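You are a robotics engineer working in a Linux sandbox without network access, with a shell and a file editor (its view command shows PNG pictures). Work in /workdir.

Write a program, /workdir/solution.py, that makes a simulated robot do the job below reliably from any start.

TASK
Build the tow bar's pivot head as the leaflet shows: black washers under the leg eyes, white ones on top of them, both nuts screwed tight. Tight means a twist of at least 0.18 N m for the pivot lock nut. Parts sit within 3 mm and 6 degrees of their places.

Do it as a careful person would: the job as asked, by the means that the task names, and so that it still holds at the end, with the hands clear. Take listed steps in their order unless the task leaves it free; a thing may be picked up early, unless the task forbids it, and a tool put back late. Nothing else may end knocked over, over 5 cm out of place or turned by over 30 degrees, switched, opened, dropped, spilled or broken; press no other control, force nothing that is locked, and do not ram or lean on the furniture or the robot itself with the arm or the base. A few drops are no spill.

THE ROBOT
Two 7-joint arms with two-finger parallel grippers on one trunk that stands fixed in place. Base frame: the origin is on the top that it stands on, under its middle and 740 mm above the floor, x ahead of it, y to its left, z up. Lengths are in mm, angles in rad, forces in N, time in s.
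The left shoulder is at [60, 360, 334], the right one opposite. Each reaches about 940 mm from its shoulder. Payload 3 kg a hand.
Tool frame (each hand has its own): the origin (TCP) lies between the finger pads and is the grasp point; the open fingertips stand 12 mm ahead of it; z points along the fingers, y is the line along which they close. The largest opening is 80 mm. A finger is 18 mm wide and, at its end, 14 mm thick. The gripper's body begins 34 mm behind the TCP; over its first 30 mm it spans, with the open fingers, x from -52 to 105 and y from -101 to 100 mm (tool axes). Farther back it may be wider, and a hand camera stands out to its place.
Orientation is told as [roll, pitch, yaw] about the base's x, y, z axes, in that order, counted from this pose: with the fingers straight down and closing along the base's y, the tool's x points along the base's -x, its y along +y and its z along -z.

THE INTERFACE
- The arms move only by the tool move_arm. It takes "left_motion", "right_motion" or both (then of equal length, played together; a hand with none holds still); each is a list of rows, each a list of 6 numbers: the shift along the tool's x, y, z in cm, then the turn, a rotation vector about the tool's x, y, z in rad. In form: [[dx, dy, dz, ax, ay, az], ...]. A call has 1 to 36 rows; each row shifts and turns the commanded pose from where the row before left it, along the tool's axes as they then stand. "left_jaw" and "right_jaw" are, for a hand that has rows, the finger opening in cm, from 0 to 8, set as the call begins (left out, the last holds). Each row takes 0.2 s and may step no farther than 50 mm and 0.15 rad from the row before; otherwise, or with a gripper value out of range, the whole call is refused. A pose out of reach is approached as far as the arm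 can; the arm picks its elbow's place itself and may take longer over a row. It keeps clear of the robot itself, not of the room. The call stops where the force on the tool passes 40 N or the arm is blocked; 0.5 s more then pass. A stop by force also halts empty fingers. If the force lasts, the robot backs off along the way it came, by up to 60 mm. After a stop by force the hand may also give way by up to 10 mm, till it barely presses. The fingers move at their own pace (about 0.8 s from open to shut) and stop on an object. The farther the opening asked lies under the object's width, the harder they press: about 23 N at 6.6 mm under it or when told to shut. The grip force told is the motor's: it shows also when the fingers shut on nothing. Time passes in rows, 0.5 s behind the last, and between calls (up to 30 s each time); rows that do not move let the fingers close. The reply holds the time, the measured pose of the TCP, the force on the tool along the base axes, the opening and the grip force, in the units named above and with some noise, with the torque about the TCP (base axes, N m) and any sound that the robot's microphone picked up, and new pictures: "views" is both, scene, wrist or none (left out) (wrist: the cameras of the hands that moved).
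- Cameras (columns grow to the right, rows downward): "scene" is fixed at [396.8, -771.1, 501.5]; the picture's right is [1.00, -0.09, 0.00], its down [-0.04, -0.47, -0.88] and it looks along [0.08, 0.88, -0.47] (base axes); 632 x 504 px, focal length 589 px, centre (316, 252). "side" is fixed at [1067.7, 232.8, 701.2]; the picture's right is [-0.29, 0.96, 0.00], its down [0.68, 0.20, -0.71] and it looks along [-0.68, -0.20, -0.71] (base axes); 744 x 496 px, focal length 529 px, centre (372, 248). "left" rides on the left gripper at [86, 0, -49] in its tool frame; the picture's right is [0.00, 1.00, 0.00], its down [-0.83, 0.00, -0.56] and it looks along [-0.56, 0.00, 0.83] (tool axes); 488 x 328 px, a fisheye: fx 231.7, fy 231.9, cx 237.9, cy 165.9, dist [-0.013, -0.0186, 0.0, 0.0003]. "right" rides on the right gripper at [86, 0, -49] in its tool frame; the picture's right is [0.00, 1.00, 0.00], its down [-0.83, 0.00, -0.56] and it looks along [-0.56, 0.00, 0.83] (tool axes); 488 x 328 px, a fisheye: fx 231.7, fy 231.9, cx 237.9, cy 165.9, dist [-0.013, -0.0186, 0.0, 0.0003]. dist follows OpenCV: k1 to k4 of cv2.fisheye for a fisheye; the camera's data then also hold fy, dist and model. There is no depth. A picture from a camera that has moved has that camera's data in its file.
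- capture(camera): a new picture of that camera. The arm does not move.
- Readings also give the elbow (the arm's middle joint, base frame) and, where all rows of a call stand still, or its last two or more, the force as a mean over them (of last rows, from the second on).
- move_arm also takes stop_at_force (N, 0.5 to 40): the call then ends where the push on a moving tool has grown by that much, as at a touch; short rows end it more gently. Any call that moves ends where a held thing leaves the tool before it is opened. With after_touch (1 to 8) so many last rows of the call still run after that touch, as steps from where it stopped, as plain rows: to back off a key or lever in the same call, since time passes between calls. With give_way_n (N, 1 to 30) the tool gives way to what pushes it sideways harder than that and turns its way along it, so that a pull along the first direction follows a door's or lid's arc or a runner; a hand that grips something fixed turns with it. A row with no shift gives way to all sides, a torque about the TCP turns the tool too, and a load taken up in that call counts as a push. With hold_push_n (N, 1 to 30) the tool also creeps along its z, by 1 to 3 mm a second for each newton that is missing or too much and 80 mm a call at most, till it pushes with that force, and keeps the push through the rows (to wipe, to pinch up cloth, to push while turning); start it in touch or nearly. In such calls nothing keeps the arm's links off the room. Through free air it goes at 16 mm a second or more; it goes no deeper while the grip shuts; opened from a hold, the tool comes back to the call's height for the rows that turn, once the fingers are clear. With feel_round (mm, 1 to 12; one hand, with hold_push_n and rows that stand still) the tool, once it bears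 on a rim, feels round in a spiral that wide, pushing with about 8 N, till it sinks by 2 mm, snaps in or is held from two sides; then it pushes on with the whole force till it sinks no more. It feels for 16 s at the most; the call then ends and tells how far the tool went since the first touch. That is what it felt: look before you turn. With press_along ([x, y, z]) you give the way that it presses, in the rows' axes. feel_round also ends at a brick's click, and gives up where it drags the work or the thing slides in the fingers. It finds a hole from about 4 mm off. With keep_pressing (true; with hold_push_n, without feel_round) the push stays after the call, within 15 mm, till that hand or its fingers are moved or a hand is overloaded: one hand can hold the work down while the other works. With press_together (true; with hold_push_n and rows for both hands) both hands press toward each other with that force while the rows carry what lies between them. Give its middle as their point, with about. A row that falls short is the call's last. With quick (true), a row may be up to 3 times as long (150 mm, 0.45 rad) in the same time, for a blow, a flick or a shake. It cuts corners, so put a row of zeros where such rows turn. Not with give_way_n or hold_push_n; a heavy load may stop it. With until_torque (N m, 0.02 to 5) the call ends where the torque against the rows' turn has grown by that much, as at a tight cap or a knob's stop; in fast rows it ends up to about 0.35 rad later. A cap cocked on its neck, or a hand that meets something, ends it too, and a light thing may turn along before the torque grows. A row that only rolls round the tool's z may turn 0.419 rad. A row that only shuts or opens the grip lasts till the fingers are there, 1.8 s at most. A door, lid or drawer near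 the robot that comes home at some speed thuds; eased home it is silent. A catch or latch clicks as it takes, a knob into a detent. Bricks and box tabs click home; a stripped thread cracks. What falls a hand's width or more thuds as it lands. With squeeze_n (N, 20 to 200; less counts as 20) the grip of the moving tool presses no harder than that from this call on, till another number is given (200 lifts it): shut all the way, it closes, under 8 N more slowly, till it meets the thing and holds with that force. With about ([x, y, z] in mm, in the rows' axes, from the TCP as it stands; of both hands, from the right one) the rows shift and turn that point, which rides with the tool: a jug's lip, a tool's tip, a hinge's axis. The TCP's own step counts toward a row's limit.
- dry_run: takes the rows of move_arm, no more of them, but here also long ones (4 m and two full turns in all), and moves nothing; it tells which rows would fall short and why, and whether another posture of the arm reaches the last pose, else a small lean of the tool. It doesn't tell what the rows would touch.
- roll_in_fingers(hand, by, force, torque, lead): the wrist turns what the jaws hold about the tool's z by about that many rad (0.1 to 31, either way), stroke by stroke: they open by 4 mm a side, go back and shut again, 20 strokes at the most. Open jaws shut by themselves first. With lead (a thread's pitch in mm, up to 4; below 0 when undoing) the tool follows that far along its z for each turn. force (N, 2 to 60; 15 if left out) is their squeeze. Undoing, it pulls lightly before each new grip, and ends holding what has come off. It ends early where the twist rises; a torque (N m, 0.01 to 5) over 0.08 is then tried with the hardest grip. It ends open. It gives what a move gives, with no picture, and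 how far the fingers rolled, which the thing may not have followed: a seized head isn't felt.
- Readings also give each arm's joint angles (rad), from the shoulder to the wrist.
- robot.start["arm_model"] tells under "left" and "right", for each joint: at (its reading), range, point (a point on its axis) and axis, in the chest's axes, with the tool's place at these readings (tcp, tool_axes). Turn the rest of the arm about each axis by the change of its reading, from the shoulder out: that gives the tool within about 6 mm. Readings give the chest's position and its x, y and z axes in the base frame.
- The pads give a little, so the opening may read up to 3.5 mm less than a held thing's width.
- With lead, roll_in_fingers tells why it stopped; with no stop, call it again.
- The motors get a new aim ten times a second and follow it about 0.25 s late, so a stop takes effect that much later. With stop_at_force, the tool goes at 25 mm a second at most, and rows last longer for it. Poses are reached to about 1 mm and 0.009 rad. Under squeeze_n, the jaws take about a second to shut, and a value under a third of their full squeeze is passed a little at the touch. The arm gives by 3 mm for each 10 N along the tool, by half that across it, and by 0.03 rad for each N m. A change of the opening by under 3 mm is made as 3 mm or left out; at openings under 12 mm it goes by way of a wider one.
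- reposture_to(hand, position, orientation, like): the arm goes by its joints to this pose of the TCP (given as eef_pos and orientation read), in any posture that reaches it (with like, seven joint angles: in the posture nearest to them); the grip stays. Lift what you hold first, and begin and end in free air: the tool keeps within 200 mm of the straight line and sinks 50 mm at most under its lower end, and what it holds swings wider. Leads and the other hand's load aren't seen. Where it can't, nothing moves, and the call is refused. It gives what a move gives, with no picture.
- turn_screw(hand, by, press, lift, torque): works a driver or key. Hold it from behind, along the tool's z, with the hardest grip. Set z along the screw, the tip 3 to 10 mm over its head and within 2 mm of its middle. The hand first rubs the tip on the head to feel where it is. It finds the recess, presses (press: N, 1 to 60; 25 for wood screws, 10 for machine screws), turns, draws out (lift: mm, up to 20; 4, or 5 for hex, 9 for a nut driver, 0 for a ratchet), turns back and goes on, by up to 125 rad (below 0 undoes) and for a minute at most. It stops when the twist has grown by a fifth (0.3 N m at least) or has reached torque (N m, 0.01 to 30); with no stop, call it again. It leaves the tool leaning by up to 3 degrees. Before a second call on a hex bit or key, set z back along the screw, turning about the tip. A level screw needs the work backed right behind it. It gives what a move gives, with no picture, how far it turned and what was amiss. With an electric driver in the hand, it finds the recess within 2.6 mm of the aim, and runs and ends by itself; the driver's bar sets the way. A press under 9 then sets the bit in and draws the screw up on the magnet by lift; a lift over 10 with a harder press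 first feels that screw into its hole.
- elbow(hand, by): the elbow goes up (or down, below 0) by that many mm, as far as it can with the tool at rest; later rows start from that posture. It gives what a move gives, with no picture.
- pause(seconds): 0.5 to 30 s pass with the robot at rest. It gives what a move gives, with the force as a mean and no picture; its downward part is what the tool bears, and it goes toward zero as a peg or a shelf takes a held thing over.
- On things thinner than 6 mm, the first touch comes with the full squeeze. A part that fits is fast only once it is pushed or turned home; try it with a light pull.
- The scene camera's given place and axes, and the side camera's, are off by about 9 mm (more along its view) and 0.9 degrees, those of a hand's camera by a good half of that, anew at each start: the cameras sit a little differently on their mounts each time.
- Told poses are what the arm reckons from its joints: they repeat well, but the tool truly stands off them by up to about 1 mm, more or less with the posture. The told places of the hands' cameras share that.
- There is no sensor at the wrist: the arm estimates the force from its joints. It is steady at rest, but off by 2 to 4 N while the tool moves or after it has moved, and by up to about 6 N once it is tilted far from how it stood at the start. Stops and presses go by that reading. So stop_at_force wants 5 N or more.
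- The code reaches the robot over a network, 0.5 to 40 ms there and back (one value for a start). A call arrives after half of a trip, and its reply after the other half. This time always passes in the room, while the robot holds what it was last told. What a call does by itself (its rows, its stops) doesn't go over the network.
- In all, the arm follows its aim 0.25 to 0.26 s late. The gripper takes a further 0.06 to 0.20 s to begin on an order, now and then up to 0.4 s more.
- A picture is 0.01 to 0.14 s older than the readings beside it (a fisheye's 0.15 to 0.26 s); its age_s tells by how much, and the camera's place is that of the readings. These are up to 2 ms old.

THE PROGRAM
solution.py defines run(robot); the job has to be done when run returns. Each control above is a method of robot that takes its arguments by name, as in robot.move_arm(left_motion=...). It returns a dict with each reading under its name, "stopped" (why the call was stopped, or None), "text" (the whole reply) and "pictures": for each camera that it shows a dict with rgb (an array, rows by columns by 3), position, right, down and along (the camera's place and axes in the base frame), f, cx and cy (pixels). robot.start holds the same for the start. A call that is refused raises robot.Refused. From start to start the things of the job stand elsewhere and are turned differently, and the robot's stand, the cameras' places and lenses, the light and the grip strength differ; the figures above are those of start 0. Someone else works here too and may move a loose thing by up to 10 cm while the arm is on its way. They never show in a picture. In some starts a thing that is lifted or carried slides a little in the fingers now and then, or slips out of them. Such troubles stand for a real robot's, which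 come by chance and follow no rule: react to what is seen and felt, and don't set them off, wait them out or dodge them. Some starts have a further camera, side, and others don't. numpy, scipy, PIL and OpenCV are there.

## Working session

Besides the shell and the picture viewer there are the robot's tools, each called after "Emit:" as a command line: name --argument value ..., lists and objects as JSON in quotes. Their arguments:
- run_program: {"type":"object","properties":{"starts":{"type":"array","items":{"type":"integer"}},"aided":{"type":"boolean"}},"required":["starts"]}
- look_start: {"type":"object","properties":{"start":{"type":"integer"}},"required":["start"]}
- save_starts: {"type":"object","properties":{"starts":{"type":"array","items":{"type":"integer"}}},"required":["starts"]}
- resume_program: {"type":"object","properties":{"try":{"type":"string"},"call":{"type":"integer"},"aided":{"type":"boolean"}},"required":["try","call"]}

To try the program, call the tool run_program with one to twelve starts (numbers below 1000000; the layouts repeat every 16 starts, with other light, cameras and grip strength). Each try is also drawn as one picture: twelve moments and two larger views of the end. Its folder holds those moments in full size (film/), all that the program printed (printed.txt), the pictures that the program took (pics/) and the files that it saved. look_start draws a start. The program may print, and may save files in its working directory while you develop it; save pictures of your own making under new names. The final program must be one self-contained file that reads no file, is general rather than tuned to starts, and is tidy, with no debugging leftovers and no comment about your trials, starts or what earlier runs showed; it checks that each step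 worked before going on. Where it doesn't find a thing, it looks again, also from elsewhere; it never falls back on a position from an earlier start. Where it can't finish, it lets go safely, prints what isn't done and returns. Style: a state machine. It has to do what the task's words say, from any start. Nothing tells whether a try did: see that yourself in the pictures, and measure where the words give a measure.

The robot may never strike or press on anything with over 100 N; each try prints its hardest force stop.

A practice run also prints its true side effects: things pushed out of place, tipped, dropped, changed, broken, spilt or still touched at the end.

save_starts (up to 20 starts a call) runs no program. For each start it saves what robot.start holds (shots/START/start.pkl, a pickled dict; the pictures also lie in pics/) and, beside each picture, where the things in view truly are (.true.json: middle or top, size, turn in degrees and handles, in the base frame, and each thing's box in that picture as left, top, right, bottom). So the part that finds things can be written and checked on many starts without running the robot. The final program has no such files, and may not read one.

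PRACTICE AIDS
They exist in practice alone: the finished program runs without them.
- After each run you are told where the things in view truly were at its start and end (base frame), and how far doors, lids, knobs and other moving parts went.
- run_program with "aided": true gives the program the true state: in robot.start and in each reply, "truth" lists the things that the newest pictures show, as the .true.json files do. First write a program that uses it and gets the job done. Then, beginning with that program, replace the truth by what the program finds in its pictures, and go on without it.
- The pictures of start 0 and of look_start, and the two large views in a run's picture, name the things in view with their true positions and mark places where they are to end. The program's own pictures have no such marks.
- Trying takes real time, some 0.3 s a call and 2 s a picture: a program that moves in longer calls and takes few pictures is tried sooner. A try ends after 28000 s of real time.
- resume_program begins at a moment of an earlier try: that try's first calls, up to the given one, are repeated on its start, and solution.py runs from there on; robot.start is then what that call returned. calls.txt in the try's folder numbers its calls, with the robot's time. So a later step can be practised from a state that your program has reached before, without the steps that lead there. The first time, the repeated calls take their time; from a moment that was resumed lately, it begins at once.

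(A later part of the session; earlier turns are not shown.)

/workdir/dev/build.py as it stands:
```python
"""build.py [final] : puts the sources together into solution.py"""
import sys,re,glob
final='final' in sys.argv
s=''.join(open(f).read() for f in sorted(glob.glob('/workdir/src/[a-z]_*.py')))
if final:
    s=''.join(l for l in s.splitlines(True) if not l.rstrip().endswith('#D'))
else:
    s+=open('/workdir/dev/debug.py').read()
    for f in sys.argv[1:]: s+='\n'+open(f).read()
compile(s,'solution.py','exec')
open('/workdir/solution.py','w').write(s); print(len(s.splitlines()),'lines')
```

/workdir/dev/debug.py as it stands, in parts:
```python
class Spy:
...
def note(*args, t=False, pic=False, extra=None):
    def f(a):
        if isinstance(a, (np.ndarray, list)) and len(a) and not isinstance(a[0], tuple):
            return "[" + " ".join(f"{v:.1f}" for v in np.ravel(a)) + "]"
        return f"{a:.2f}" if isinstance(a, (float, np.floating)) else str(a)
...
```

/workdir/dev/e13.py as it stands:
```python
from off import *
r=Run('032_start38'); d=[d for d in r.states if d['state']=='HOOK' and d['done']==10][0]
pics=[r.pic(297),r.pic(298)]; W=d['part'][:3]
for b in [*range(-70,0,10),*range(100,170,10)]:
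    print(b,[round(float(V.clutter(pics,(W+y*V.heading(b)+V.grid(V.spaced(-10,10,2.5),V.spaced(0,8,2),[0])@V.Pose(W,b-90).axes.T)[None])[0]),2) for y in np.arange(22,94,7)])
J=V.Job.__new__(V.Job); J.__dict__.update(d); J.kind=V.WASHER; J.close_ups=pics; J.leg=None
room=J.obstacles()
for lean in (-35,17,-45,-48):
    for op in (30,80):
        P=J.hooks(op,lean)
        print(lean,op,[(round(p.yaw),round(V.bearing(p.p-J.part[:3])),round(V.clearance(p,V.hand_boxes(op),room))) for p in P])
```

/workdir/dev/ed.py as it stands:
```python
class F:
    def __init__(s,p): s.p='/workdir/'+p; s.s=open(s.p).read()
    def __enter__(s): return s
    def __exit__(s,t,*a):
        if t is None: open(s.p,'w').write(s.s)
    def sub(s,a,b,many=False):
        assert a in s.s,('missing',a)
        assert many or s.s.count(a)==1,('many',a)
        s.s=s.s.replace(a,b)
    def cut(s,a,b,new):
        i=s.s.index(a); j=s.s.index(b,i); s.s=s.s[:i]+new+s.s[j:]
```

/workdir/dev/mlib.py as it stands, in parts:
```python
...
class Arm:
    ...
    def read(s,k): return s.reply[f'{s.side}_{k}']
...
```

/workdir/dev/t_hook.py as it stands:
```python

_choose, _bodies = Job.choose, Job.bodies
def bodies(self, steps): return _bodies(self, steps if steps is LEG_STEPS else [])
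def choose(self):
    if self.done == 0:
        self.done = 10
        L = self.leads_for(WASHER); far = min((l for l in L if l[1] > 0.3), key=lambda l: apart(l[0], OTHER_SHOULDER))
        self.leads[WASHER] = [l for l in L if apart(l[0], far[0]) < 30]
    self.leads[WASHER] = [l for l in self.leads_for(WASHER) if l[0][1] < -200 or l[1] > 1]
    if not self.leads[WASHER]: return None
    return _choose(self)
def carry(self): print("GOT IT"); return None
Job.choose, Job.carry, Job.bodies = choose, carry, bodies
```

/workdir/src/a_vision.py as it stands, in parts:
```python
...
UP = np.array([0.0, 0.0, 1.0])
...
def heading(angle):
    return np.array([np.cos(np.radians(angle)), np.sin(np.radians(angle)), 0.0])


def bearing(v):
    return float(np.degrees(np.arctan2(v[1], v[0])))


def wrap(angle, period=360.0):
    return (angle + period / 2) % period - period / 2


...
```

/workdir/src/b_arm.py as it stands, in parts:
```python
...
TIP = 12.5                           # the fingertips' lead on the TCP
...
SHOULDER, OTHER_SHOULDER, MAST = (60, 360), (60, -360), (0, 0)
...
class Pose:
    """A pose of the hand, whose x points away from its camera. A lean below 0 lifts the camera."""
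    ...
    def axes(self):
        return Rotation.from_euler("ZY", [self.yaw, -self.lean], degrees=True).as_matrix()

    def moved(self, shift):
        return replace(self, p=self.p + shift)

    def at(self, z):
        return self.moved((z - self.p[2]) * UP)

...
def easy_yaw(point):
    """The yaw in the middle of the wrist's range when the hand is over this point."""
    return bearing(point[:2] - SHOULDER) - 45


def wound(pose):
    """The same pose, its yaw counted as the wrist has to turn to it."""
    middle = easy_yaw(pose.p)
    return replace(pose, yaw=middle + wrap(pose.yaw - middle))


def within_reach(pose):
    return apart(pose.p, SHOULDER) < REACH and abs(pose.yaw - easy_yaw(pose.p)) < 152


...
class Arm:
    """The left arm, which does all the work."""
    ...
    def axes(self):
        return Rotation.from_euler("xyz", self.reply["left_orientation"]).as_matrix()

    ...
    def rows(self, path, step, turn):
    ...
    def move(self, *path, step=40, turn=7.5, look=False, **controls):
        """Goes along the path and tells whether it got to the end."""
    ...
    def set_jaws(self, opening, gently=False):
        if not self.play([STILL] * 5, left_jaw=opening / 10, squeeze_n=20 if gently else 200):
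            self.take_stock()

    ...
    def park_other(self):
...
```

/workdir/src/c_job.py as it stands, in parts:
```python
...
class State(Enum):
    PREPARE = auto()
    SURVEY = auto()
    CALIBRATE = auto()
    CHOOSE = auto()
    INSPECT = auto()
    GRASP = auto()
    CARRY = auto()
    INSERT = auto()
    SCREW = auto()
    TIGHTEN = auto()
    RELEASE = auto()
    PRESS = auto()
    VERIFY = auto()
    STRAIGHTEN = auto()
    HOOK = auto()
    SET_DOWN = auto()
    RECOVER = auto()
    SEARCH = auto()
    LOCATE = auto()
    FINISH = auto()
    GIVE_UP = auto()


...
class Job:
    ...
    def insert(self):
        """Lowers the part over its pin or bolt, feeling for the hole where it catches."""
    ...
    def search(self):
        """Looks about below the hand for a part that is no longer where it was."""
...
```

```bash
cd /workdir; cat > dev/x3.py <<'E'
def run(robot):
    import re
    robot = Spy(robot); arm = Arm(robot); arm.park_other(); arm.set_jaws(80)
    W=np.array([143,-276,0.0]); out=bearing(W[:2]-OTHER_SHOULDER); lanes=(-40,-35,-30,-25,-20,110,115,120,125,130)
    arm.move(arm.pose.at(250), Pose(np.array([300,-200,200.]), -90))
    note(W,lanes)
    for jaw in (80,30):
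      arm.set_jaws(jaw)
      for lean in (-40,-45,-48,-52):
        for z in (0,12,25,50):
            row=[]
            for lane in lanes:
                yaw=min((lane+90,lane-90),key=lambda y:abs(wrap(y-out)))
                pose=wound(Pose(W+47*heading(lane)+z*UP,yaw,lean)); pose=pose.moved(pose.axes@(9*np.sign(lean),0,TIP))
                way=heading(yaw)
                far=pose.moved(30*way)
                n0=len(arm.rows([far.at(150),far],250,45))
                path=[far.at(150),far]+[far.moved(-k*2*way) for k in range(1,26)]
                t=robot.dry_run(left_motion=arm.rows(path,250,45))["text"]
                m=re.search(r'\(row (\d+): ([^;]*)',t) if "fall short" in t else None
                row.append(f"{30-2*(int(m[1])-n0-1):4d}{m[2][-2:]}" if m else "    ok")
            note(jaw,f"{lean:4d}{z:4d}",*row)
E
python3 dev/build.py dev/x3.py; cd dev; sed -i 's/for b in \[.*/for b in []:/; s/(round(p.yaw),/(/' e13.py; python3 e13.py | cut -c1-330
```

```text
1690 lines
-35 30 [(101, 18), (106, 12), (111, 8), (-91, 0), (-86, 0), (-81, 0), (-76, 0), (-71, 0), (171, 0), (176, 0), (-179, 0), (-174, 0), (-169, 0), (-164, 0), (-159, 0), (-154, 0), (-149, 0), (-144, 0), (-139, 0), (-119, 0)]
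-35 80 [(-90, 0), (-85, 0), (-80, 0), (-75, 0), (-70, 0), (-65, 0), (-85, 0), (-80, 0), (-75, 0), (-70, 0), (-65, 0), (-60, 0), (120, 0), (-55, 0), (125, 0), (-50, 0), (130, 0), (-45, 0), (135, 0), (-40, 0)]
17 30 [(123, 21), (-33, 21), (148, 20), (-58, 20), (138, 20), (128, 20), (-38, 20), (-43, 20), (-48, 20), (143, 20), (-53, 20), (133, 20), (153, 20), (-28, 19), (-63, 19), (118, 19), (158, 19), (-68, 18), (163, 16), (-73, 16)]
17 80 [(131, 27), (-41, 26), (136, 24), (-46, 24), (141, 22), (-51, 22), (146, 21), (-56, 20), (-61, 18), (-66, 16), (-71, 13), (-76, 9), (-81, 4), (-79, 0), (-74, 0), (-69, 0), (-64, 0), (-59, 0), (-96, 0), (-91, 0)]
-45 30 [(94, 27), (99, 24), (104, 21), (-59, 8), (-64, 6), (-171, 4), (-69, 4), (164, 4), (-99, 4), (-84, 3), (-74, 3), (-94, 3), (174, 2), (179, 2), (-176, 2), (169, 1), (-89, 1), (-79, 1), (-166, 0), (-161, 0)]
-45 80 [(-62, 8), (-67, 5), (-72, 2), (-87, 0), (-82, 0), (-77, 0), (-88, 0), (-83, 0), (-78, 0), (-73, 0), (-68, 0), (-63, 0), (123, 0), (-58, 0), (128, 0), (-53, 0), (133, 0), (-48, 0), (138, 0), (-43, 0)]
-48 30 [(92, 30), (97, 27), (102, 25), (-57, 12), (-62, 9), (-67, 6), (162, 6), (-97, 6), (-72, 6), (-173, 5), (167, 4), (-87, 4), (-82, 4), (-77, 3), (-92, 3), (172, 3), (-178, 2), (177, 2), (-168, 1), (-163, 0)]
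-48 80 [(-61, 12), (-66, 8), (-71, 4), (-76, 1), (-86, 0), (-81, 0), (-89, 0), (-84, 0), (-79, 0), (-74, 0), (-69, 0), (-64, 0), (124, 0), (-59, 0), (129, 0), (-54, 0), (134, 0), (-49, 0), (139, 0), (-44, 0)]
```

Emit:
run_program --starts '[38]'

```text
start 38: the program ran to its end; ended at 16 s after 325 calls; force stops 0; side effects: none; picture: runs/036_start38/film.png
truly, at the start (base frame, mm): tow bar yoke middle [374.0, 8.0, 37.0], turned 48.0 degrees; pivot bushing middle [134.0, -148.0, 20.0], turned 45.0 degrees; black thrust washer middle [290.0, -283.0, 15.0], turned 45.0 degrees; leg eye middle [614.0, 110.0, 16.0], turned 45.0 degrees; white thrust washer middle [237.0, -230.0, 15.0], turned 45.0 degrees; pivot bolt washer middle [142.0, -276.0, 2.0], turned 73.0 degrees; pivot bushing middle [219.0, -64.0, 20.0], turned 45.0 degrees; black thrust washer middle [354.0, -219.0, 15.0], turned 45.0 degrees; leg eye middle [668.0, 164.0, 16.0], turned 45.0 degrees; white thrust washer middle [301.0, -166.0, 15.0], turned 45.0 degrees; pivot bolt washer middle [231.0, 68.0, 2.0], turned -83.0 degrees; leg bumper middle [177.0, -106.0, 18.0], turned 45.0 degrees; yoke top plate middle [569.0, 251.0, 17.0], turned 45.0 degrees; pivot lock nut middle [749.0, 176.0, 12.0], turned 45.0 degrees; pivot lock nut middle [696.0, 229.0, 12.0], turned 45.0 degrees; pivot leg tray middle [629.0, 191.0, 7.0], turned 45.0 degrees
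truly, at the end (base frame, mm): tow bar yoke middle [374.0, 8.0, 37.0], turned 48.0 degrees; pivot bushing middle [134.0, -148.0, 20.0], turned 45.0 degrees; black thrust washer middle [290.0, -283.0, 15.0], turned 45.0 degrees; leg eye middle [614.0, 110.0, 16.0], turned 45.0 degrees; white thrust washer middle [237.0, -230.0, 15.0], turned 45.0 degrees; pivot bolt washer middle [142.0, -276.0, 2.0], turned 73.0 degrees; pivot bushing middle [219.0, -64.0, 20.0], turned 45.0 degrees; black thrust washer middle [354.0, -219.0, 15.0], turned 45.0 degrees; leg eye middle [668.0, 164.0, 16.0], turned 45.0 degrees; white thrust washer middle [301.0, -166.0, 15.0], turned 45.0 degrees; pivot bolt washer middle [231.0, 68.0, 2.0], turned -83.0 degrees; leg bumper middle [177.0, -106.0, 18.0], turned 45.0 degrees; yoke top plate middle [569.0, 251.0, 17.0], turned 45.0 degrees; pivot lock nut middle [749.0, 176.0, 12.0], turned 45.0 degrees; pivot lock nut middle [696.0, 229.0, 12.0], turned 45.0 degrees; pivot washer tray middle [255.0, -184.0, 7.0], turned 45.0 degrees
```

```bash
cd /workdir; cat runs/036_start38/log.txt
```

```text
[143.0 -276.0 0.0] (-40, -35, -30, -25, -20, 110, 115, 120, 125, 130)
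80  -40   0   14dy   10dy    4dy   -2dy  -10dy  -10dy   -2dy    6dy   10dy   14dy
80  -40  12   14dy   10dy    4dy   -2dy   -8dy   -8dy   -2dy    6dy   10dy   14dy
80  -40  25   14dy   10dy    4dy    0dy    0dy    0dy    0dy    6dy   10dy   14dy
80  -40  50   -2dy   -2dy    0dy    0dy    0dy    0dy    0dy    0dy   -2dy   -2dy
80  -45   0    4dy    0dy   -6dy  -12dy  -18dy  -18dy  -12dy   -6dy    0dy    4dy
80  -45  12    4dy    0dy   -6dy  -10dy  -10dy  -10dy  -10dy   -6dy    0dy    4dy
80  -45  25    4dy    0dy   -2dy   -2dy   -2dy   -2dy   -2dy   -2dy    0dy    4dy
80  -45  50   -2dy   -2dy   -2dy   -2dy   -2dy   -2dy   -2dy   -2dy   -2dy   -2dy
80  -48   0   -2dy   -6dy  -12dy  -18dy     ok     ok  -18dy  -12dy   -6dy   -2dy
80  -48  12   -2dy   -6dy  -12dy  -10dy  -10dy  -10dy  -10dy  -12dy   -6dy   -2dy
80  -48  25   -2dy   -2dy   -2dy   -2dy   -2dy   -2dy   -2dy   -2dy   -2dy   -2dy
80  -48  50   -4dy   -2dy   -2dy   -2dy   -2dy   -2dy   -2dy   -2dy   -2dy   -4dy
80  -52   0  -10dy  -14dy     ok     ok     ok     ok     ok     ok  -14dy  -10dy
80  -52  12  -10dy  -12dy  -12dy  -12dy  -12dy  -12dy  -12dy  -12dy  -12dy  -10dy
80  -52  25   -4dy   -4dy   -2dy   -2dy   -2dy   -2dy   -2dy   -2dy   -4dy   -4dy
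80  -52  50   -4dy   -4dy   -2dy   -2dy   -2dy   -2dy   -2dy   -2dy   -4dy   -4dy
30  -40   0   14dy   10dy    4dy   -2dy  -10dy  -10dy   -2dy    6dy   10dy   14dy
30  -40  12   14dy   10dy    4dy   -2dy  -10dy  -10dy   -2dy    6dy   10dy   14dy
30  -40  25   14dy   10dy    4dy   -2dy  -10dy  -10dy   -2dy    6dy   10dy   14dy
30  -40  50   -6dy   -8dy  -10dy  -12dy  -16dy  -16dy  -12dy  -10dy   -8dy   -6dy
30  -45   0    4dy    0dy   -6dy  -12dy     ok     ok  -12dy   -6dy    0dy    4dy
30  -45  12    4dy    0dy   -6dy  -12dy     ok     ok  -12dy   -6dy    0dy    4dy
30  -45  25    4dy    0dy   -6dy  -12dy  -18dy  -18dy  -12dy   -6dy    0dy    4dy
30  -45  50   -6dy   -8dy  -12dy  -14dy  -18dy  -18dy  -14dy  -12dy   -8dy   -6dy
30  -48   0   -2dy   -6dy  -12dy  -18dy     ok     ok  -18dy  -12dy   -6dy   -2dy
30  -48  12   -2dy   -6dy  -12dy  -18dy     ok     ok  -18dy  -12dy   -6dy   -2dy
30  -48  25   -2dy   -6dy  -12dy  -14dy  -18dy  -18dy  -14dy  -12dy   -6dy   -2dy
30  -48  50   -8dy  -10dy  -12dy  -14dy  -18dy  -18dy  -14dy  -12dy  -10dy   -8dy
30  -52   0  -10dy  -14dy     ok     ok     ok     ok     ok     ok  -14dy  -10dy
30  -52  12  -10dy  -14dy     ok     ok     ok     ok     ok     ok  -14dy  -10dy
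30  -52  25   -8dy  -10dy  -12dy  -16dy  -18dy  -18dy  -14dy  -12dy  -10dy   -8dy
30  -52  50   -8dy  -10dy  -12dy  -16dy  -18dy  -18dy  -16dy  -12dy  -10dy   -8dy
```

```bash
cd /workdir; cat > tmp/p1.py <<'E'
import sys; sys.path.insert(0,'dev')
from ed import F
with F('src/b_arm.py') as f:
    f.sub("abs(pose.yaw - easy_yaw(pose.p)) < 152","abs(pose.yaw - easy_yaw(pose.p)) < 152 + 0.7 * abs(pose.lean)")
with F('src/c_job.py') as f:
    f.sub("[:20]\n","[:12]\n")
E
python3 tmp/p1.py; python3 dev/build.py dev/t_hook.py
```

```text
1681 lines
```

Emit:
run_program --starts '[54]'

```text
start 54: the program ran to its end; ended at 139 s after 240 calls; force stops 0; side effects: pv washer0 is still touched; picture: runs/037_start54/film.png
truly, at the start (base frame, mm): tow bar yoke middle [374.0, 8.0, 37.0], turned 48.0 degrees; pivot bushing middle [134.0, -148.0, 20.0], turned 45.0 degrees; black thrust washer middle [290.0, -283.0, 15.0], turned 45.0 degrees; leg eye middle [614.0, 110.0, 16.0], turned 45.0 degrees; white thrust washer middle [237.0, -230.0, 15.0], turned 45.0 degrees; pivot bolt washer middle [142.0, -276.0, 2.0], turned 73.0 degrees; pivot bushing middle [219.0, -64.0, 20.0], turned 45.0 degrees; black thrust washer middle [354.0, -219.0, 15.0], turned 45.0 degrees; leg eye middle [668.0, 164.0, 16.0], turned 45.0 degrees; white thrust washer middle [301.0, -166.0, 15.0], turned 45.0 degrees; pivot bolt washer middle [231.0, 68.0, 2.0], turned -83.0 degrees; leg bumper middle [177.0, -106.0, 18.0], turned 45.0 degrees; yoke top plate middle [569.0, 251.0, 17.0], turned 45.0 degrees; pivot lock nut middle [749.0, 176.0, 12.0], turned 45.0 degrees; pivot lock nut middle [696.0, 229.0, 12.0], turned 45.0 degrees; pivot leg tray middle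 [629.0, 191.0, 7.0], turned 45.0 degrees
truly, at the end (base frame, mm): tow bar yoke middle [374.0, 8.0, 37.0], turned 48.0 degrees; pivot bushing middle [134.0, -148.0, 19.0], turned 45.0 degrees; black thrust washer middle [290.0, -283.0, 15.0], turned 45.0 degrees; leg eye middle [614.0, 110.0, 16.0], turned 45.0 degrees; white thrust washer middle [237.0, -230.0, 15.0], turned 45.0 degrees; pivot bolt washer middle [402.0, 145.0, 17.0], turned 77.0 degrees; pivot bushing middle [219.0, -64.0, 19.0], turned 45.0 degrees; black thrust washer middle [354.0, -219.0, 15.0], turned 45.0 degrees; leg eye middle [668.0, 164.0, 16.0], turned 45.0 degrees; white thrust washer middle [301.0, -166.0, 15.0], turned 45.0 degrees; pivot bolt washer middle [231.0, 68.0, 2.0], turned -83.0 degrees; leg bumper middle [177.0, -106.0, 18.0], turned 45.0 degrees; yoke top plate middle [569.0, 251.0, 17.0], turned 45.0 degrees; pivot lock nut middle [749.0, 176.0, 12.0], turned 45.0 degrees; pivot lock nut middle [696.0, 229.0, 12.0], turned 45.0 degrees; pivot head leaflet middle [194.0, 241.0, 133.0], turned 45.0 degrees
GOT IT
```

```bash
cd /workdir; for s in 54; do python3 dev/lg.py 037_start$s | cut -c1-900|head -14; done
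```

```text
SUR0#2
CHO0#34|[(0.79,142,-276)]|[142 -276]1.91p18 HOO|key left hand out of reach,approached as far as the arm can row 10 (row 10: the arm would meet the robot's body; short by 34.0 mm and 0.0 rad)|!! 153 left hand out of reach,approached as far as the arm can: row 10 (row 10: the arm would meet the robot's body; short by 34.0 mm and 0.0 rad) [120 -233 154] [9 144 574]|SHORT [0 1 114] 0 {'left_jaw': 8.0}|touch [118 -235 15] 35 -48 80.20 [-1 0 1] [-3 -3 -1]|shut [0 0 1] [-3 -2 -1] 4.90 SET|spot [402 147] [0 1 7 1 14 0 17 0 14 0 7 6 2 9 3 6 15 2 20 3 24 6 20 10]|set down [402 147] [396 158 16] 35 -48.13 True
CHO10#225|[(1.1,402,148)]|[403 145]1.56p21|ab [403 146 10] -105 0  0.95 p22|dn 3.0T|gr 28.90 [0 0 -12 105]
```

```bash
cd /workdir; python3 dev/build.py; cat > dev/sum.py <<'E'
"""sum.py RUNPREFIX : one line per try + anomalies"""
import sys,glob,re,subprocess
for d in sorted(glob.glob(f'/workdir/runs/{sys.argv[1]}_start*')):
    L=open(d+'/log.txt').read(); st=re.findall(r'^([A-Z_]+) (\d+) t=(\d+)',L,re.M)
    from collections import Counter
    c=Counter((s,int(k)) for s,k,_ in st)
    odd=[f'{s[:4]}{k}x{n}' for (s,k),n in c.items() if n>1 or s in('RECOVER','SET_DOWN','LOCATE','HOOK','SEARCH','STRAIGHTEN','GIVE_UP') or (s=='SURVEY' and k)]
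    odd=[o for o in odd if not o.startswith(('CHOO',))]
    print(d.split('/')[-1],'t',st[-1][2],' '.join(odd))
    print('    tight',re.findall(r'tight (\d+ \S+)',L),'legs',[m.split()[3] for m in re.findall(r'leg \[(.*?)\]',L)][-4:],'!!',Counter(re.sub(r'[\d.]+','',m)[:46] for m in re.findall(r'!! \d+ (.*)',L)).most_common(5))
E
```

```text
1667 lines
```

Emit:
run_program --starts '[70,60,58,49,50,51,55,53]'

```text
start 70: the program ran to its end; ended at 1181 s after 1040 calls; force stops 0; side effects: none; picture: runs/038_start70/film.png
truly, at the start (base frame, mm): tow bar yoke middle [374.0, 8.0, 37.0], turned 48.0 degrees; pivot bushing middle [134.0, -148.0, 20.0], turned 45.0 degrees; black thrust washer middle [290.0, -283.0, 15.0], turned 45.0 degrees; leg eye middle [614.0, 110.0, 16.0], turned 45.0 degrees; white thrust washer middle [237.0, -230.0, 15.0], turned 45.0 degrees; pivot bolt washer middle [142.0, -276.0, 2.0], turned 73.0 degrees; pivot bushing middle [219.0, -64.0, 20.0], turned 45.0 degrees; black thrust washer middle [354.0, -219.0, 15.0], turned 45.0 degrees; leg eye middle [668.0, 164.0, 16.0], turned 45.0 degrees; white thrust washer middle [301.0, -166.0, 15.0], turned 45.0 degrees; pivot bolt washer middle [231.0, 68.0, 2.0], turned -83.0 degrees; leg bumper middle [177.0, -106.0, 18.0], turned 45.0 degrees; yoke top plate middle [569.0, 251.0, 17.0], turned 45.0 degrees; pivot lock nut middle [749.0, 176.0, 12.0], turned 45.0 degrees; pivot lock nut middle [696.0, 229.0, 12.0], turned 45.0 degrees; pivot leg tray middle [629.0, 191.0, 7.0], turned 45.0 degrees
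truly, at the end (base frame, mm): tow bar yoke middle [373.0, 10.0, 37.0], turned 50.0 degrees; pivot bushing middle [453.0, 2.0, 27.0], turned 156.0 degrees; black thrust washer middle [394.0, -69.0, 14.0], turned 171.0 degrees; leg eye middle [414.0, -98.0, 27.0], turned 33.0 degrees; white thrust washer middle [454.0, 2.0, 41.0], turned -72.0 degrees; pivot bolt washer middle [394.0, -68.0, 52.0], turned -117.0 degrees; pivot bushing middle [394.0, -69.0, 27.0], turned -147.0 degrees; black thrust washer middle [453.0, 2.0, 14.0], turned -72.0 degrees; leg eye middle [485.0, -12.0, 27.0], turned 66.0 degrees; white thrust washer middle [395.0, -69.0, 41.0], turned -71.0 degrees; pivot bolt washer middle [454.0, 3.0, 52.0], turned 6.0 degrees; leg bumper middle [424.0, -33.0, 26.0], turned 95.0 degrees; yoke top plate middle [424.0, -32.0, 47.0], turned 50.0 degrees; pivot lock nut middle [394.0, -68.0, 62.0], turned 175.0 degrees; pivot lock nut middle [454.0, 2.0, 62.0], turned -124.0 degrees; pivot washer tray middle [255.0, -184.0, 7.0], turned 45.0 degrees
The pivot head is built and both nuts are tight.

start 60: the program ran to its end; ended at 1285 s after 920 calls; force stops 0; side effects: none; picture: runs/038_start60/film.png
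truly, at the start (base frame, mm): tow bar yoke middle [396.0, -1.0, 37.0], turned 61.0 degrees; pivot bushing middle [134.0, -148.0, 20.0], turned 45.0 degrees; black thrust washer middle [290.0, -283.0, 15.0], turned 45.0 degrees; leg eye middle [614.0, 110.0, 16.0], turned 45.0 degrees; white thrust washer middle [237.0, -230.0, 15.0], turned 45.0 degrees; pivot bolt washer middle [195.0, -379.0, 2.0], turned -44.0 degrees; pivot bushing middle [219.0, -64.0, 20.0], turned 45.0 degrees; black thrust washer middle [354.0, -219.0, 15.0], turned 45.0 degrees; leg eye middle [668.0, 164.0, 16.0], turned 45.0 degrees; white thrust washer middle [301.0, -166.0, 15.0], turned 45.0 degrees; pivot bolt washer middle [209.0, 39.0, 2.0], turned -80.0 degrees; leg bumper middle [177.0, -106.0, 18.0], turned 45.0 degrees; yoke top plate middle [569.0, 251.0, 17.0], turned 45.0 degrees; pivot lock nut middle [749.0, 176.0, 12.0], turned 45.0 degrees; pivot lock nut middle [696.0, 229.0, 12.0], turned 45.0 degrees; pivot leg tray middle [629.0, 191.0, 7.0], turned 45.0 degrees
truly, at the end (base frame, mm): tow bar yoke middle [394.0, 1.0, 37.0], turned 61.0 degrees; pivot bushing middle [430.0, -71.0, 28.0], turned -177.0 degrees; black thrust washer middle [474.0, 9.0, 14.0], turned -42.0 degrees; leg eye middle [454.0, -96.0, 27.0], turned 44.0 degrees; white thrust washer middle [474.0, 9.0, 41.0], turned -61.0 degrees; pivot bolt washer middle [430.0, -71.0, 52.0], turned 92.0 degrees; pivot bushing middle [474.0, 9.0, 28.0], turned 170.0 degrees; black thrust washer middle [431.0, -71.0, 14.0], turned 167.0 degrees; leg eye middle [508.0, 3.0, 27.0], turned 80.0 degrees; white thrust washer middle [431.0, -71.0, 41.0], turned 169.0 degrees; pivot bolt washer middle [474.0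, 9.0, 52.0], turned 23.0 degrees; leg bumper middle [452.0, -31.0, 26.0], turned -73.0 degrees; yoke top plate middle [452.0, -31.0, 47.0], turned 61.0 degrees; pivot lock nut middle [430.0, -72.0, 62.0], turned 178.0 degrees; pivot lock nut middle [474.0, 9.0, 62.0], turned -108.0 degrees; pivot washer tray middle [255.0, -184.0, 7.0], turned 45.0 degrees
The pivot head is built and both nuts are tight.

start 58: the program ran to its end; ended at 1118 s after 1132 calls; force stops 1, the hardest at 40 N; side effects: none; picture: runs/038_start58/film.png
truly, at the start (base frame, mm): tow bar yoke middle [350.0, -18.0, 37.0], turned 43.0 degrees; pivot bushing middle [116.0, -194.0, 20.0], turned 38.0 degrees; black thrust washer middle [254.0, -346.0, 15.0], turned 38.0 degrees; leg eye middle [579.0, 75.0, 16.0], turned 45.0 degrees; white thrust washer middle [208.0, -287.0, 15.0], turned 38.0 degrees; pivot bolt washer middle [216.0, -352.0, 6.0], turned -171.0 degrees; pivot bushing middle [211.0, -120.0, 20.0], turned 38.0 degrees; black thrust washer middle [325.0, -291.0, 15.0], turned 38.0 degrees; leg eye middle [632.0, 128.0, 16.0], turned 45.0 degrees; white thrust washer middle [279.0, -232.0, 15.0], turned 38.0 degrees; pivot bolt washer middle [207.0, 35.0, 2.0], turned -114.0 degrees; leg bumper middle [163.0, -157.0, 18.0], turned 38.0 degrees; yoke top plate middle [534.0, 216.0, 17.0], turned 45.0 degrees; pivot lock nut middle [713.0, 141.0, 12.0], turned 45.0 degrees; pivot lock nut middle [660.0, 194.0, 12.0], turned 45.0 degrees; pivot leg tray middle [594.0, 156.0, 7.0], turned 45.0 degrees
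truly, at the end (base frame, mm): tow bar yoke middle [350.0, -17.0, 37.0], turned 43.0 degrees; pivot bushing middle [361.0, -97.0, 27.0], turned 144.0 degrees; black thrust washer middle [361.0, -97.0, 14.0], turned 58.0 degrees; leg eye middle [375.0, -129.0, 27.0], turned 24.0 degrees; white thrust washer middle [361.0, -98.0, 41.0], turned 179.0 degrees; pivot bolt washer middle [428.0, -35.0, 52.0], turned 147.0 degrees; pivot bushing middle [429.0, -35.0, 27.0], turned -97.0 degrees; black thrust washer middle [429.0, -35.0, 14.0], turned -71.0 degrees; leg eye middle [459.0, -52.0, 27.0], turned 61.0 degrees; white thrust washer middle [429.0, -36.0, 41.0], turned -69.0 degrees; pivot bolt washer middle [361.0, -97.0, 52.0], turned 148.0 degrees; leg bumper middle [395.0, -66.0, 26.0], turned -42.0 degrees; yoke top plate middle [395.0, -66.0, 47.0], turned 42.0 degrees; pivot lock nut middle [361.0, -97.0, 62.0], turned -131.0 degrees; pivot lock nut middle [429.0, -35.0, 62.0], turned -130.0 degrees; pivot washer tray middle [234.0, -238.0, 7.0], turned 38.0 degrees
The pivot head is built and both nuts are tight.

start 49: the program ran to its end; ended at 1058 s after 668 calls; force stops 0; side effects: none; picture: runs/038_start49/film.png
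truly, at the start (base frame, mm): tow bar yoke middle [392.0, 5.0, 37.0], turned 42.0 degrees; pivot bushing middle [113.0, -125.0, 20.0], turned 42.0 degrees; black thrust washer middle [263.0, -266.0, 15.0], turned 42.0 degrees; leg eye middle [614.0, 110.0, 16.0], turned 45.0 degrees; white thrust washer middle [212.0, -211.0, 15.0], turned 42.0 degrees; pivot bolt washer middle [90.0, -173.0, 10.0], turned -5.0 degrees; pivot bushing middle [202.0, -44.0, 20.0], turned 42.0 degrees; black thrust washer middle [329.0, -205.0, 15.0], turned 42.0 degrees; leg eye middle [668.0, 164.0, 16.0], turned 45.0 degrees; white thrust washer middle [279.0, -150.0, 15.0], turned 42.0 degrees; pivot bolt washer middle [492.0, -138.0, 2.0], turned -130.0 degrees; leg bumper middle [158.0, -84.0, 18.0], turned 42.0 degrees; yoke top plate middle [569.0, 251.0, 17.0], turned 45.0 degrees; pivot lock nut middle [749.0, 176.0, 12.0], turned 45.0 degrees; pivot lock nut middle [696.0, 229.0, 12.0], turned 45.0 degrees; pivot leg tray middle [629.0, 191.0, 7.0], turned 45.0 degrees
truly, at the end (base frame, mm): tow bar yoke middle [390.0, 7.0, 37.0], turned 41.0 degrees; pivot bushing middle [400.0, -74.0, 27.0], turned -49.0 degrees; black thrust washer middle [399.0, -73.0, 14.0], turned 160.0 degrees; leg eye middle [413.0, -106.0, 27.0], turned 23.0 degrees; white thrust washer middle [469.0, -13.0, 41.0], turned -83.0 degrees; pivot bolt washer middle [399.0, -73.0, 52.0], turned 117.0 degrees; pivot bushing middle [468.0, -13.0, 27.0], turned -91.0 degrees; black thrust washer middle [468.0, -13.0, 14.0], turned -67.0 degrees; leg eye middle [498.0, -31.0, 27.0], turned 59.0 degrees; white thrust washer middle [400.0, -74.0, 41.0], turned 167.0 degrees; pivot bolt washer middle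 [469.0, -14.0, 52.0], turned -62.0 degrees; leg bumper middle [434.0, -44.0, 26.0], turned 68.0 degrees; yoke top plate middle [434.0, -43.0, 47.0], turned 41.0 degrees; pivot lock nut middle [399.0, -74.0, 62.0], turned -128.0 degrees; pivot lock nut middle [469.0, -13.0, 62.0], turned -152.0 degrees; pivot washer tray middle [230.0, -161.0, 7.0], turned 36.0 degrees
The pivot head is built and both nuts are tight.

start 50: the program ran to its end; ended at 1182 s after 819 calls; force stops 1, the hardest at 40 N; side effects: none; picture: runs/038_start50/film.png
truly, at the start (base frame, mm): tow bar yoke middle [411.0, 9.0, 37.0], turned 47.0 degrees; pivot bushing middle [149.0, -166.0, 20.0], turned 45.0 degrees; black thrust washer middle [305.0, -300.0, 15.0], turned 45.0 degrees; leg eye middle [614.0, 110.0, 16.0], turned 45.0 degrees; white thrust washer middle [252.0, -247.0, 15.0], turned 45.0 degrees; pivot bolt washer middle [380.0, -301.0, 10.0], turned -160.0 degrees; pivot bushing middle [234.0, -81.0, 20.0], turned 45.0 degrees; black thrust washer middle [369.0, -236.0, 15.0], turned 45.0 degrees; leg eye middle [668.0, 164.0, 16.0], turned 45.0 degrees; white thrust washer middle [316.0, -183.0, 15.0], turned 45.0 degrees; pivot bolt washer middle [465.0, -145.0, 2.0], turned -162.0 degrees; leg bumper middle [192.0, -123.0, 18.0], turned 45.0 degrees; yoke top plate middle [569.0, 251.0, 17.0], turned 45.0 degrees; pivot lock nut middle [749.0, 176.0, 12.0], turned 45.0 degrees; pivot lock nut middle [696.0, 229.0, 12.0], turned 45.0 degrees; brown bullet plug middle [546.0, 443.0, 7.0], turned -135.0 degrees
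truly, at the end (base frame, mm): tow bar yoke middle [410.0, 9.0, 37.0], turned 47.0 degrees; pivot bushing middle [427.0, -69.0, 28.0], turned -131.0 degrees; black thrust washer middle [427.0, -69.0, 14.0], turned 177.0 degrees; leg eye middle [445.0, -99.0, 27.0], turned 31.0 degrees; white thrust washer middle [428.0, -70.0, 41.0], turned 167.0 degrees; pivot bolt washer middle [427.0, -70.0, 52.0], turned -79.0 degrees; pivot bushing middle [490.0, -2.0, 28.0], turned -75.0 degrees; black thrust washer middle [489.0, -2.0, 14.0], turned -74.0 degrees; leg eye middle [521.0, -17.0, 27.0], turned 64.0 degrees; white thrust washer middle [490.0, -2.0, 41.0], turned -74.0 degrees; pivot bolt washer middle [490.0, -2.0, 52.0], turned -130.0 degrees; leg bumper middle [459.0, -36.0, 26.0], turned 77.0 degrees; yoke top plate middle [459.0, -35.0, 47.0], turned 48.0 degrees; pivot lock nut middle [428.0, -70.0, 62.0], turned 180.0 degrees; pivot lock nut middle [490.0, -2.0, 62.0], turned -118.0 degrees; pivot washer tray middle [270.0, -201.0, 7.0], turned 45.0 degrees
The pivot head is built and both nuts are tight.

start 51: the program ran to its end; ended at 1016 s after 644 calls; force stops 0; side effects: none; picture: runs/038_start51/film.png
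truly, at the start (base frame, mm): tow bar yoke middle [396.0, 18.0, 37.0], turned 40.0 degrees; pivot bushing middle [134.0, -148.0, 20.0], turned 45.0 degrees; black thrust washer middle [290.0, -283.0, 15.0], turned 45.0 degrees; leg eye middle [614.0, 110.0, 16.0], turned 45.0 degrees; white thrust washer middle [237.0, -230.0, 15.0], turned 45.0 degrees; pivot bolt washer middle [360.0, -316.0, 2.0], turned -1.0 degrees; pivot bushing middle [219.0, -64.0, 20.0], turned 45.0 degrees; black thrust washer middle [354.0, -219.0, 15.0], turned 45.0 degrees; leg eye middle [668.0, 164.0, 16.0], turned 45.0 degrees; white thrust washer middle [301.0, -166.0, 15.0], turned 45.0 degrees; pivot bolt washer middle [332.0, -101.0, 9.0], turned -36.0 degrees; leg bumper middle [177.0, -106.0, 18.0], turned 45.0 degrees; yoke top plate middle [569.0, 251.0, 17.0], turned 45.0 degrees; pivot lock nut middle [749.0, 176.0, 12.0], turned 45.0 degrees; pivot lock nut middle [696.0, 229.0, 12.0], turned 45.0 degrees; pivot leg tray middle [629.0, 191.0, 7.0], turned 45.0 degrees
truly, at the end (base frame, mm): tow bar yoke middle [395.0, 18.0, 37.0], turned 39.0 degrees; pivot bushing middle [472.0, -4.0, 27.0], turned -82.0 degrees; black thrust washer middle [472.0, -4.0, 14.0], turned -82.0 degrees; leg eye middle [413.0, -94.0, 27.0], turned 20.0 degrees; white thrust washer middle [472.0, -5.0, 41.0], turned -82.0 degrees; pivot bolt washer middle [401.0, -62.0, 52.0], turned -113.0 degrees; pivot bushing middle [401.0, -62.0, 27.0], turned -167.0 degrees; black thrust washer middle [401.0, -62.0, 14.0], turned -81.0 degrees; leg eye middle [500.0, -24.0, 27.0], turned 55.0 degrees; white thrust washer middle [401.0, -63.0, 41.0], turned -81.0 degrees; pivot bolt washer middle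 [472.0, -4.0, 52.0], turned -160.0 degrees; leg bumper middle [437.0, -33.0, 26.0], turned -5.0 degrees; yoke top plate middle [437.0, -33.0, 47.0], turned 39.0 degrees; pivot lock nut middle [401.0, -62.0, 62.0], turned -132.0 degrees; pivot lock nut middle [472.0, -4.0, 62.0], turned -132.0 degrees; pivot washer tray middle [255.0, -184.0, 7.0], turned 45.0 degrees
The pivot head is built and both nuts are tight.

start 55: the program ran to its end; ended at 1044 s after 688 calls; force stops 0; side effects: none; picture: runs/038_start55/film.png
truly, at the start (base frame, mm): tow bar yoke middle [386.0, 12.0, 37.0], turned 51.0 degrees; pivot bushing middle [118.0, -117.0, 20.0], turned 42.0 degrees; black thrust washer middle [267.0, -259.0, 15.0], turned 42.0 degrees; leg eye middle [614.0, 110.0, 16.0], turned 45.0 degrees; white thrust washer middle [216.0, -203.0, 15.0], turned 42.0 degrees; pivot bolt washer middle [529.0, -148.0, 2.0], turned 38.0 degrees; pivot bushing middle [206.0, -36.0, 20.0], turned 42.0 degrees; black thrust washer middle [333.0, -198.0, 15.0], turned 42.0 degrees; leg eye middle [668.0, 164.0, 16.0], turned 45.0 degrees; white thrust washer middle [283.0, -143.0, 15.0], turned 42.0 degrees; pivot bolt washer middle [337.0, -123.0, 12.0], turned 111.0 degrees; leg bumper middle [162.0, -77.0, 18.0], turned 42.0 degrees; yoke top plate middle [569.0, 251.0, 17.0], turned 45.0 degrees; pivot lock nut middle [749.0, 176.0, 12.0], turned 45.0 degrees; pivot lock nut middle [696.0, 229.0, 12.0], turned 45.0 degrees; pivot head leaflet middle [182.0, 235.0, 133.0], turned 45.0 degrees
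truly, at the end (base frame, mm): tow bar yoke middle [385.0, 12.0, 37.0], turned 50.0 degrees; pivot bushing middle [406.0, -66.0, 27.0], turned -29.0 degrees; black thrust washer middle [406.0, -66.0, 14.0], turned 167.0 degrees; leg eye middle [424.0, -96.0, 27.0], turned 32.0 degrees; white thrust washer middle [465.0, 5.0, 41.0], turned -56.0 degrees; pivot bolt washer middle [464.0, 5.0, 52.0], turned -121.0 degrees; pivot bushing middle [465.0, 5.0, 27.0], turned -82.0 degrees; black thrust washer middle [464.0, 5.0, 14.0], turned -57.0 degrees; leg eye middle [497.0, -8.0, 27.0], turned 68.0 degrees; white thrust washer middle [406.0, -66.0, 41.0], turned -58.0 degrees; pivot bolt washer middle [406.0, -66.0, 52.0], turned -95.0 degrees; leg bumper middle [435.0, -30.0, 26.0], turned 77.0 degrees; yoke top plate middle [435.0, -30.0, 47.0], turned 50.0 degrees; pivot lock nut middle [406.0, -66.0, 62.0], turned 178.0 degrees; pivot lock nut middle [465.0, 5.0, 62.0], turned 179.0 degrees; pivot washer tray middle [236.0, -158.0, 7.0], turned 42.0 degrees
The pivot head is built and both nuts are tight.

start 53: the program ran to its end; ended at 992 s after 1035 calls; force stops 0; side effects: none; picture: runs/038_start53/film.png
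truly, at the start (base frame, mm): tow bar yoke middle [350.0, -13.0, 37.0], turned 44.0 degrees; pivot bushing middle [103.0, -196.0, 20.0], turned 46.0 degrees; black thrust washer middle [262.0, -327.0, 15.0], turned 46.0 degrees; leg eye middle [579.0, 75.0, 16.0], turned 45.0 degrees; white thrust washer middle [207.0, -275.0, 15.0], turned 46.0 degrees; pivot bolt washer middle [458.0, -199.0, 2.0], turned -39.0 degrees; pivot bushing middle [185.0, -109.0, 20.0], turned 46.0 degrees; black thrust washer middle [324.0, -261.0, 15.0], turned 46.0 degrees; leg eye middle [633.0, 128.0, 16.0], turned 45.0 degrees; white thrust washer middle [269.0, -210.0, 15.0], turned 46.0 degrees; pivot bolt washer middle [250.0, -153.0, 6.0], turned -17.0 degrees; leg bumper middle [144.0, -153.0, 18.0], turned 46.0 degrees; yoke top plate middle [534.0, 216.0, 17.0], turned 45.0 degrees; pivot lock nut middle [713.0, 141.0, 12.0], turned 45.0 degrees; pivot lock nut middle [660.0, 194.0, 12.0], turned 45.0 degrees; pivot leg tray middle [594.0, 156.0, 7.0], turned 45.0 degrees
truly, at the end (base frame, mm): tow bar yoke middle [348.0, -12.0, 37.0], turned 42.0 degrees; pivot bushing middle [358.0, -92.0, 28.0], turned -134.0 degrees; black thrust washer middle [358.0, -92.0, 14.0], turned 134.0 degrees; leg eye middle [373.0, -123.0, 27.0], turned 25.0 degrees; white thrust washer middle [427.0, -30.0, 41.0], turned 4.0 degrees; pivot bolt washer middle [458.0, -199.0, 2.0], turned -39.0 degrees; pivot bushing middle [426.0, -30.0, 28.0], turned -91.0 degrees; black thrust washer middle [426.0, -30.0, 14.0], turned -76.0 degrees; leg eye middle [455.0, -47.0, 27.0], turned 59.0 degrees; white thrust washer middle [359.0, -92.0, 41.0], turned -76.0 degrees; pivot bolt washer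 middle [254.0, -147.0, 6.0], turned -17.0 degrees; leg bumper middle [393.0, -61.0, 26.0], turned 88.0 degrees; yoke top plate middle [393.0, -61.0, 47.0], turned 42.0 degrees; pivot lock nut middle [713.0, 141.0, 12.0], turned 45.0 degrees; pivot lock nut middle [660.0, 194.0, 12.0], turned 45.0 degrees; pivot washer tray middle [228.0, -222.0, 7.0], turned 46.0 degrees
Stopped: could not grip the bolt washer. Not done: bolt washer, bolt washer, lock nut, lock nut
```

```bash
cd /workdir; python3 dev/sum.py 038
```

```text
038_start49 t 1057 INSP11x7 GRAS11x2 SET_11x1
    tight ['52 0.34', '42 0.28'] legs ['-0.4', '0.9', '-0.9', '0.8'] !! [('move_arm stopped in row  (left hand): the torq', 3)]
038_start50 t 1181 INSP5x4 GRAS5x4 RECO5x1 SEAR5x1 SET_5x1 INSP11x5 GRAS11x5 SET_11x1 TIGH13x3
    tight ['99 0.22', '28 0.09', '2 0.14', '2 0.26'] legs ['-0.5', '2.0', '-1.0', '1.2'] !! [('move_arm stopped in row  (left hand): the torq', 2), ('move_arm stopped in row  (left hand): the forc', 1)]
038_start51 t 1014 INSP0x3 INSP10x3 GRAS10x3 SET_10x1 INSP13x2
    tight ['32 0.36', '39 0.37'] legs ['-2.4', '-0.4', '-2.3', '-0.1'] !! [('move_arm stopped in row  (left hand): the torq', 2)]
038_start53 t 987 CARR0x5 INSE0x5 INSP7x3 GRAS7x3 HOOK7x2 RECO7x1 SEAR7x1 SET_7x1 INSP10x25 GRAS10x25 GIVE10x1
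    tight [] legs ['-1.2', '0.4', '-1.7', '-1.3'] !! [('move_arm stopped in row  (left hand): the held', 1)]
038_start55 t 1042 INSP11x2 GRAS11x2 SET_11x1
    tight ['47 0.37', '88 0.35'] legs ['-0.2', '0.1', '-0.7', '-0.0'] !! [('move_arm stopped in row  (left hand): the torq', 7)]
038_start58 t 1117 INSP0x3 INSP4x2 GRAS4x2 HOOK4x1 SET_4x1 INSP8x2 GRAS8x2 HOOK8x1 SET_8x1 INSP10x2 GRAS10x2 HOOK10x1 SET_10x1 INSP13x2
    tight ['49 0.25', '46 0.31'] legs ['0.5', '-0.8', '0.6', '-0.6'] !! [('move_arm stopped in row  (left hand): the torq', 3), ('move_arm stopped in row  (left hand): the forc', 1)]
038_start60 t 1284 INSP0x2 GRAS0x2 CARR0x9 INSE0x8 SET_0x1 INSP1x2 INSP11x2 GRAS11x2 HOOK11x1 SET_11x1 INSP12x3 GRAS12x2 TIGH12x3 TIGH13x3
    tight ['29 0.00', '2 0.13', '2 0.24', '37 0.17', '2 0.20', '2 0.32'] legs ['1.0', '1.0', '0.8', '1.3'] !! [('move_arm stopped in row  (left hand): the torq', 2)]
038_start70 t 1180 INSP1x3 INSP5x2 GRAS5x2 CARR5x2 SET_5x1 RECO5x1 SEAR5x1 INSP11x3 GRAS11x3 HOOK11x2 RECO11x1 SEAR11x1 SET_11x1
    tight ['71 0.32', '72 0.42'] legs ['-2.1', '1.8', '-0.4', '1.8'] !! [('move_arm stopped in row  (left hand): the torq', 8), ('left hand out of reach, approached as far as t', 2), ('move_arm stopped in row  (left hand): the held', 1)]
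```

```bash
cd /workdir; echo 53; python3 dev/lg.py 038_start53 0 0 | cut -c1-1100;  python3 dev/lg.py 038_start53 7 7 | cut -c1-600; python3 dev/lg.py 038_start53 10 10 | cut -c1-200 | head -8; echo 60;  python3 dev/lg.py 038_start60 0 0 | cut -c1-1500
```

```text
53

SUR0#2
CHO0#34|[(0.51,144,-153)]|[144 -153 4]1.55p18|[146 -153 4 104]0.87p18|ab [144 -153 36] -0 0  0.88 p19|dn 0.6F|gr 22.10 [0 0 -32]|ih [0] 0.45|y 0.62 p20|lo 16.01T|felt 16.02 [-1] [1]|lo 15.92T|felt 16.12 [0 -1] [-2 1 1]|lo 16.11T|ih [0 0 0 0 0 1] 0.31|ih [-3 0 -1 0 -1 -3] 0.78|ih [-2 0 -1 0 -1 -2] 0.80|y 0.91 p21|lo 32.61T|felt 14.47 [-4 -2] [1 1 2]|lo 14.47T|felt 14.39 [-4 -3] [-1 0 -1]|lo 14.39T|ih [1 0 0 0 0 -1] 0.65|y 0.94 p22|lo 32.17T|felt 16.07 [-1 -1] [-1 -1 2]|lo 15.87T|felt 14.47 [-2 -2] [-2 1 2]|lo 14.38T|ih [0 0 0 0 1 -1] 0.78|y 0.90 p23|lo 31.60T|felt 14.36 [-2 -2] [-1 0 1]|lo 14.36T|felt 14.15 [-3 -1] [2 -1]|lo 14.16T|ih [1 0 0 0 1] 0.50|y 0.88 p24|lo 31.20T|felt 13.80 [-2] [-2 -2 2]|lo 13.69T|y 0.86 p26|seated [0 0 -1] 1.41 True

CHO7#308|[(0.99,207,-276)]|[207 -276 13]1.95p64 HOO|touch [211 -254 28] -10 -35 29.50 [-1 0 -2] [0 2 2]|shut [-1 -1 -1] [-2 1 5] 10|!! 486 move_arm the held thing left the tool REC|[210 -255 46] 0 the held thing left the tool SEA| p66
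CHO7#496|[(1.0,205,-270)]|[205 -270 13]1.93p68 HOO|touch [209 -248 28] -10 -35 29.80 [0 -1 -1] [1 1 5]|shut [-1 -1 -1] [-1 -2 5] 9.20 SET|spot [386 123] [0 0 0 3 0 0 0 1 6 1 9 0 10 0 6 0 0 0 0 2 5 9 13 12]|set down [386 123] [388 140 15] -10 -34.89 True
CHO7#684|[(1.1,386,123)]|[384 122 -1]1.78p71|ab [384 122 10] -105 0  0.84 p72|dn 2.2T|gr 44.70 [0 0 -13 105]|ih [0 0 0 0 0 -1] 0.59|y 0.71 p73|lo 38.61F|pressed -0.70 [-1 1 3]|y 0.89 p75|leg [-1.8 0.2 2.2 -1.7 3.3 4.5] 0.99|seated [1 0 1 0 0 2] 1.42 True

CHO10#779|[(0.99,250,-153)]|[254 -147 4]1.75p89|ab [254 -147 14] 30 0  0.63 p90|dn 11.7T
CHO10#788|[(1.0,254,-147)]|[254 -147 4]1.87p92|ab [254 -147 14] 15 0  0.74 p93|dn 11.5T
CHO10#801|[(1.0,254,-147)]|[254 -147 3]1.79p95|ab [254 -147 14] 0 0  0.84 p96|dn 11.8T
CHO10#813|[(1.0,253,-147)]|[254 -147 4]1.85p98|ab [254 -147 14] -120 0  0.92 p99|dn 11.9T
CHO10#825|[(1.0,254,-147)]|[254 -147 4]1.96p101|ab [254 -147 14] -105 0  0.98 p102|dn 11.7T
CHO10#834|[(1.0,254,-147)]|[254 -149 2]1.80p104|ab [253 -150 10] -15 0  0.37 p105|dn 15.5T
CHO10#844|[(1.0,253,-150)]|[254 -147 4]1.86p107|ab [254 -147 14] -30 0  0.94 p108|dn 11.9T
60

SUR0#2
CHO0#34|[(0.5,177,-105)]|[177 -105 4]1.57p18|[177 -104 6 98]0.79~[178 -105 5 97 1 -8]0.93p18|ab [176 -105 36] -0 0  0.88 p19|dn 0.4F|gr 22 [0 0 -32]|ih [-1 1 -1 0 0 -2] 0.58|y 0.80 p20|lo 15.21T|felt 14.90 [-2 -1] [0]|lo 14.82T|felt 14.59 [-2 -2] [0]|lo 14.59T|ih [1 0 0 0 0 -1] 0.71|y 0.87 p21|lo 32.35T|felt 15.44 [-1 -2] [0 2]|lo 15.34T|felt 14.85 [-1 -3] [-1 2]|lo 14.74T|ih [1 0 0 0 0 -1] 0.65|y 0.86 p22|lo 33.93T|felt 14.75 [-2 -2] [0 1 1]|lo 14.75T|felt 14.77 [-1 -2] [-1 1]|lo 14.77T|ih [0 0 0 0 0 -1] 0.67|y 0.84 p23|lo 34.59T|felt 14.86 [-1 -2] [-1 2 2]|lo 14.86T|felt 14.67 [-1 -3] [-2 1 1]|lo 14.55T|ih [0 0 0 0 0 -1] 0.73|y 0.87 p24|lo 31.86T|felt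 15.08 [-1 -1] [-1 0 -1]|lo 15.08T|felt 14.56 [-2 -1] [0 0 -1]|lo 14.57T|ih [0 0 0 0 0 -1] 0.63|y 0.88 p25|lo 32.01T|felt 15.01 [-1 -1] [-1 0 2]|lo 15.01T|felt 14.71 [-1 -3] [-2 2 -1]|lo 14.60T|ih [1 0 0 0 0 -1] 0.56|y 0.87 p26|lo 31.70T|felt 14.70 [-1 -2] [-2 2 1]|lo 14.80T|felt 14.59 [-2 -1] [0 2 1]|lo 14.70T|ih [0 0 0 0 0 -1] 0.71 SET|spot [389 141] [0]|set down [389 141] [390 143 35] 61.10 -8.61 True
CHO0#145|[(1.1,389,141)]|[389 142]1.45p30|[390 143 0 142]0.85~[390 144 1 143 7 -5]0.97p30|ab [389 142 32] -120 0  1 p31|dn 0.2F|gr 22 [0 0 -32 120]|ih [1 0 0 0 -1 1] 0.57|y 0.87 p32|lo 12.48T|y 0.92 p34|seated [0 0 0 0 0 1] 1.40 True
```

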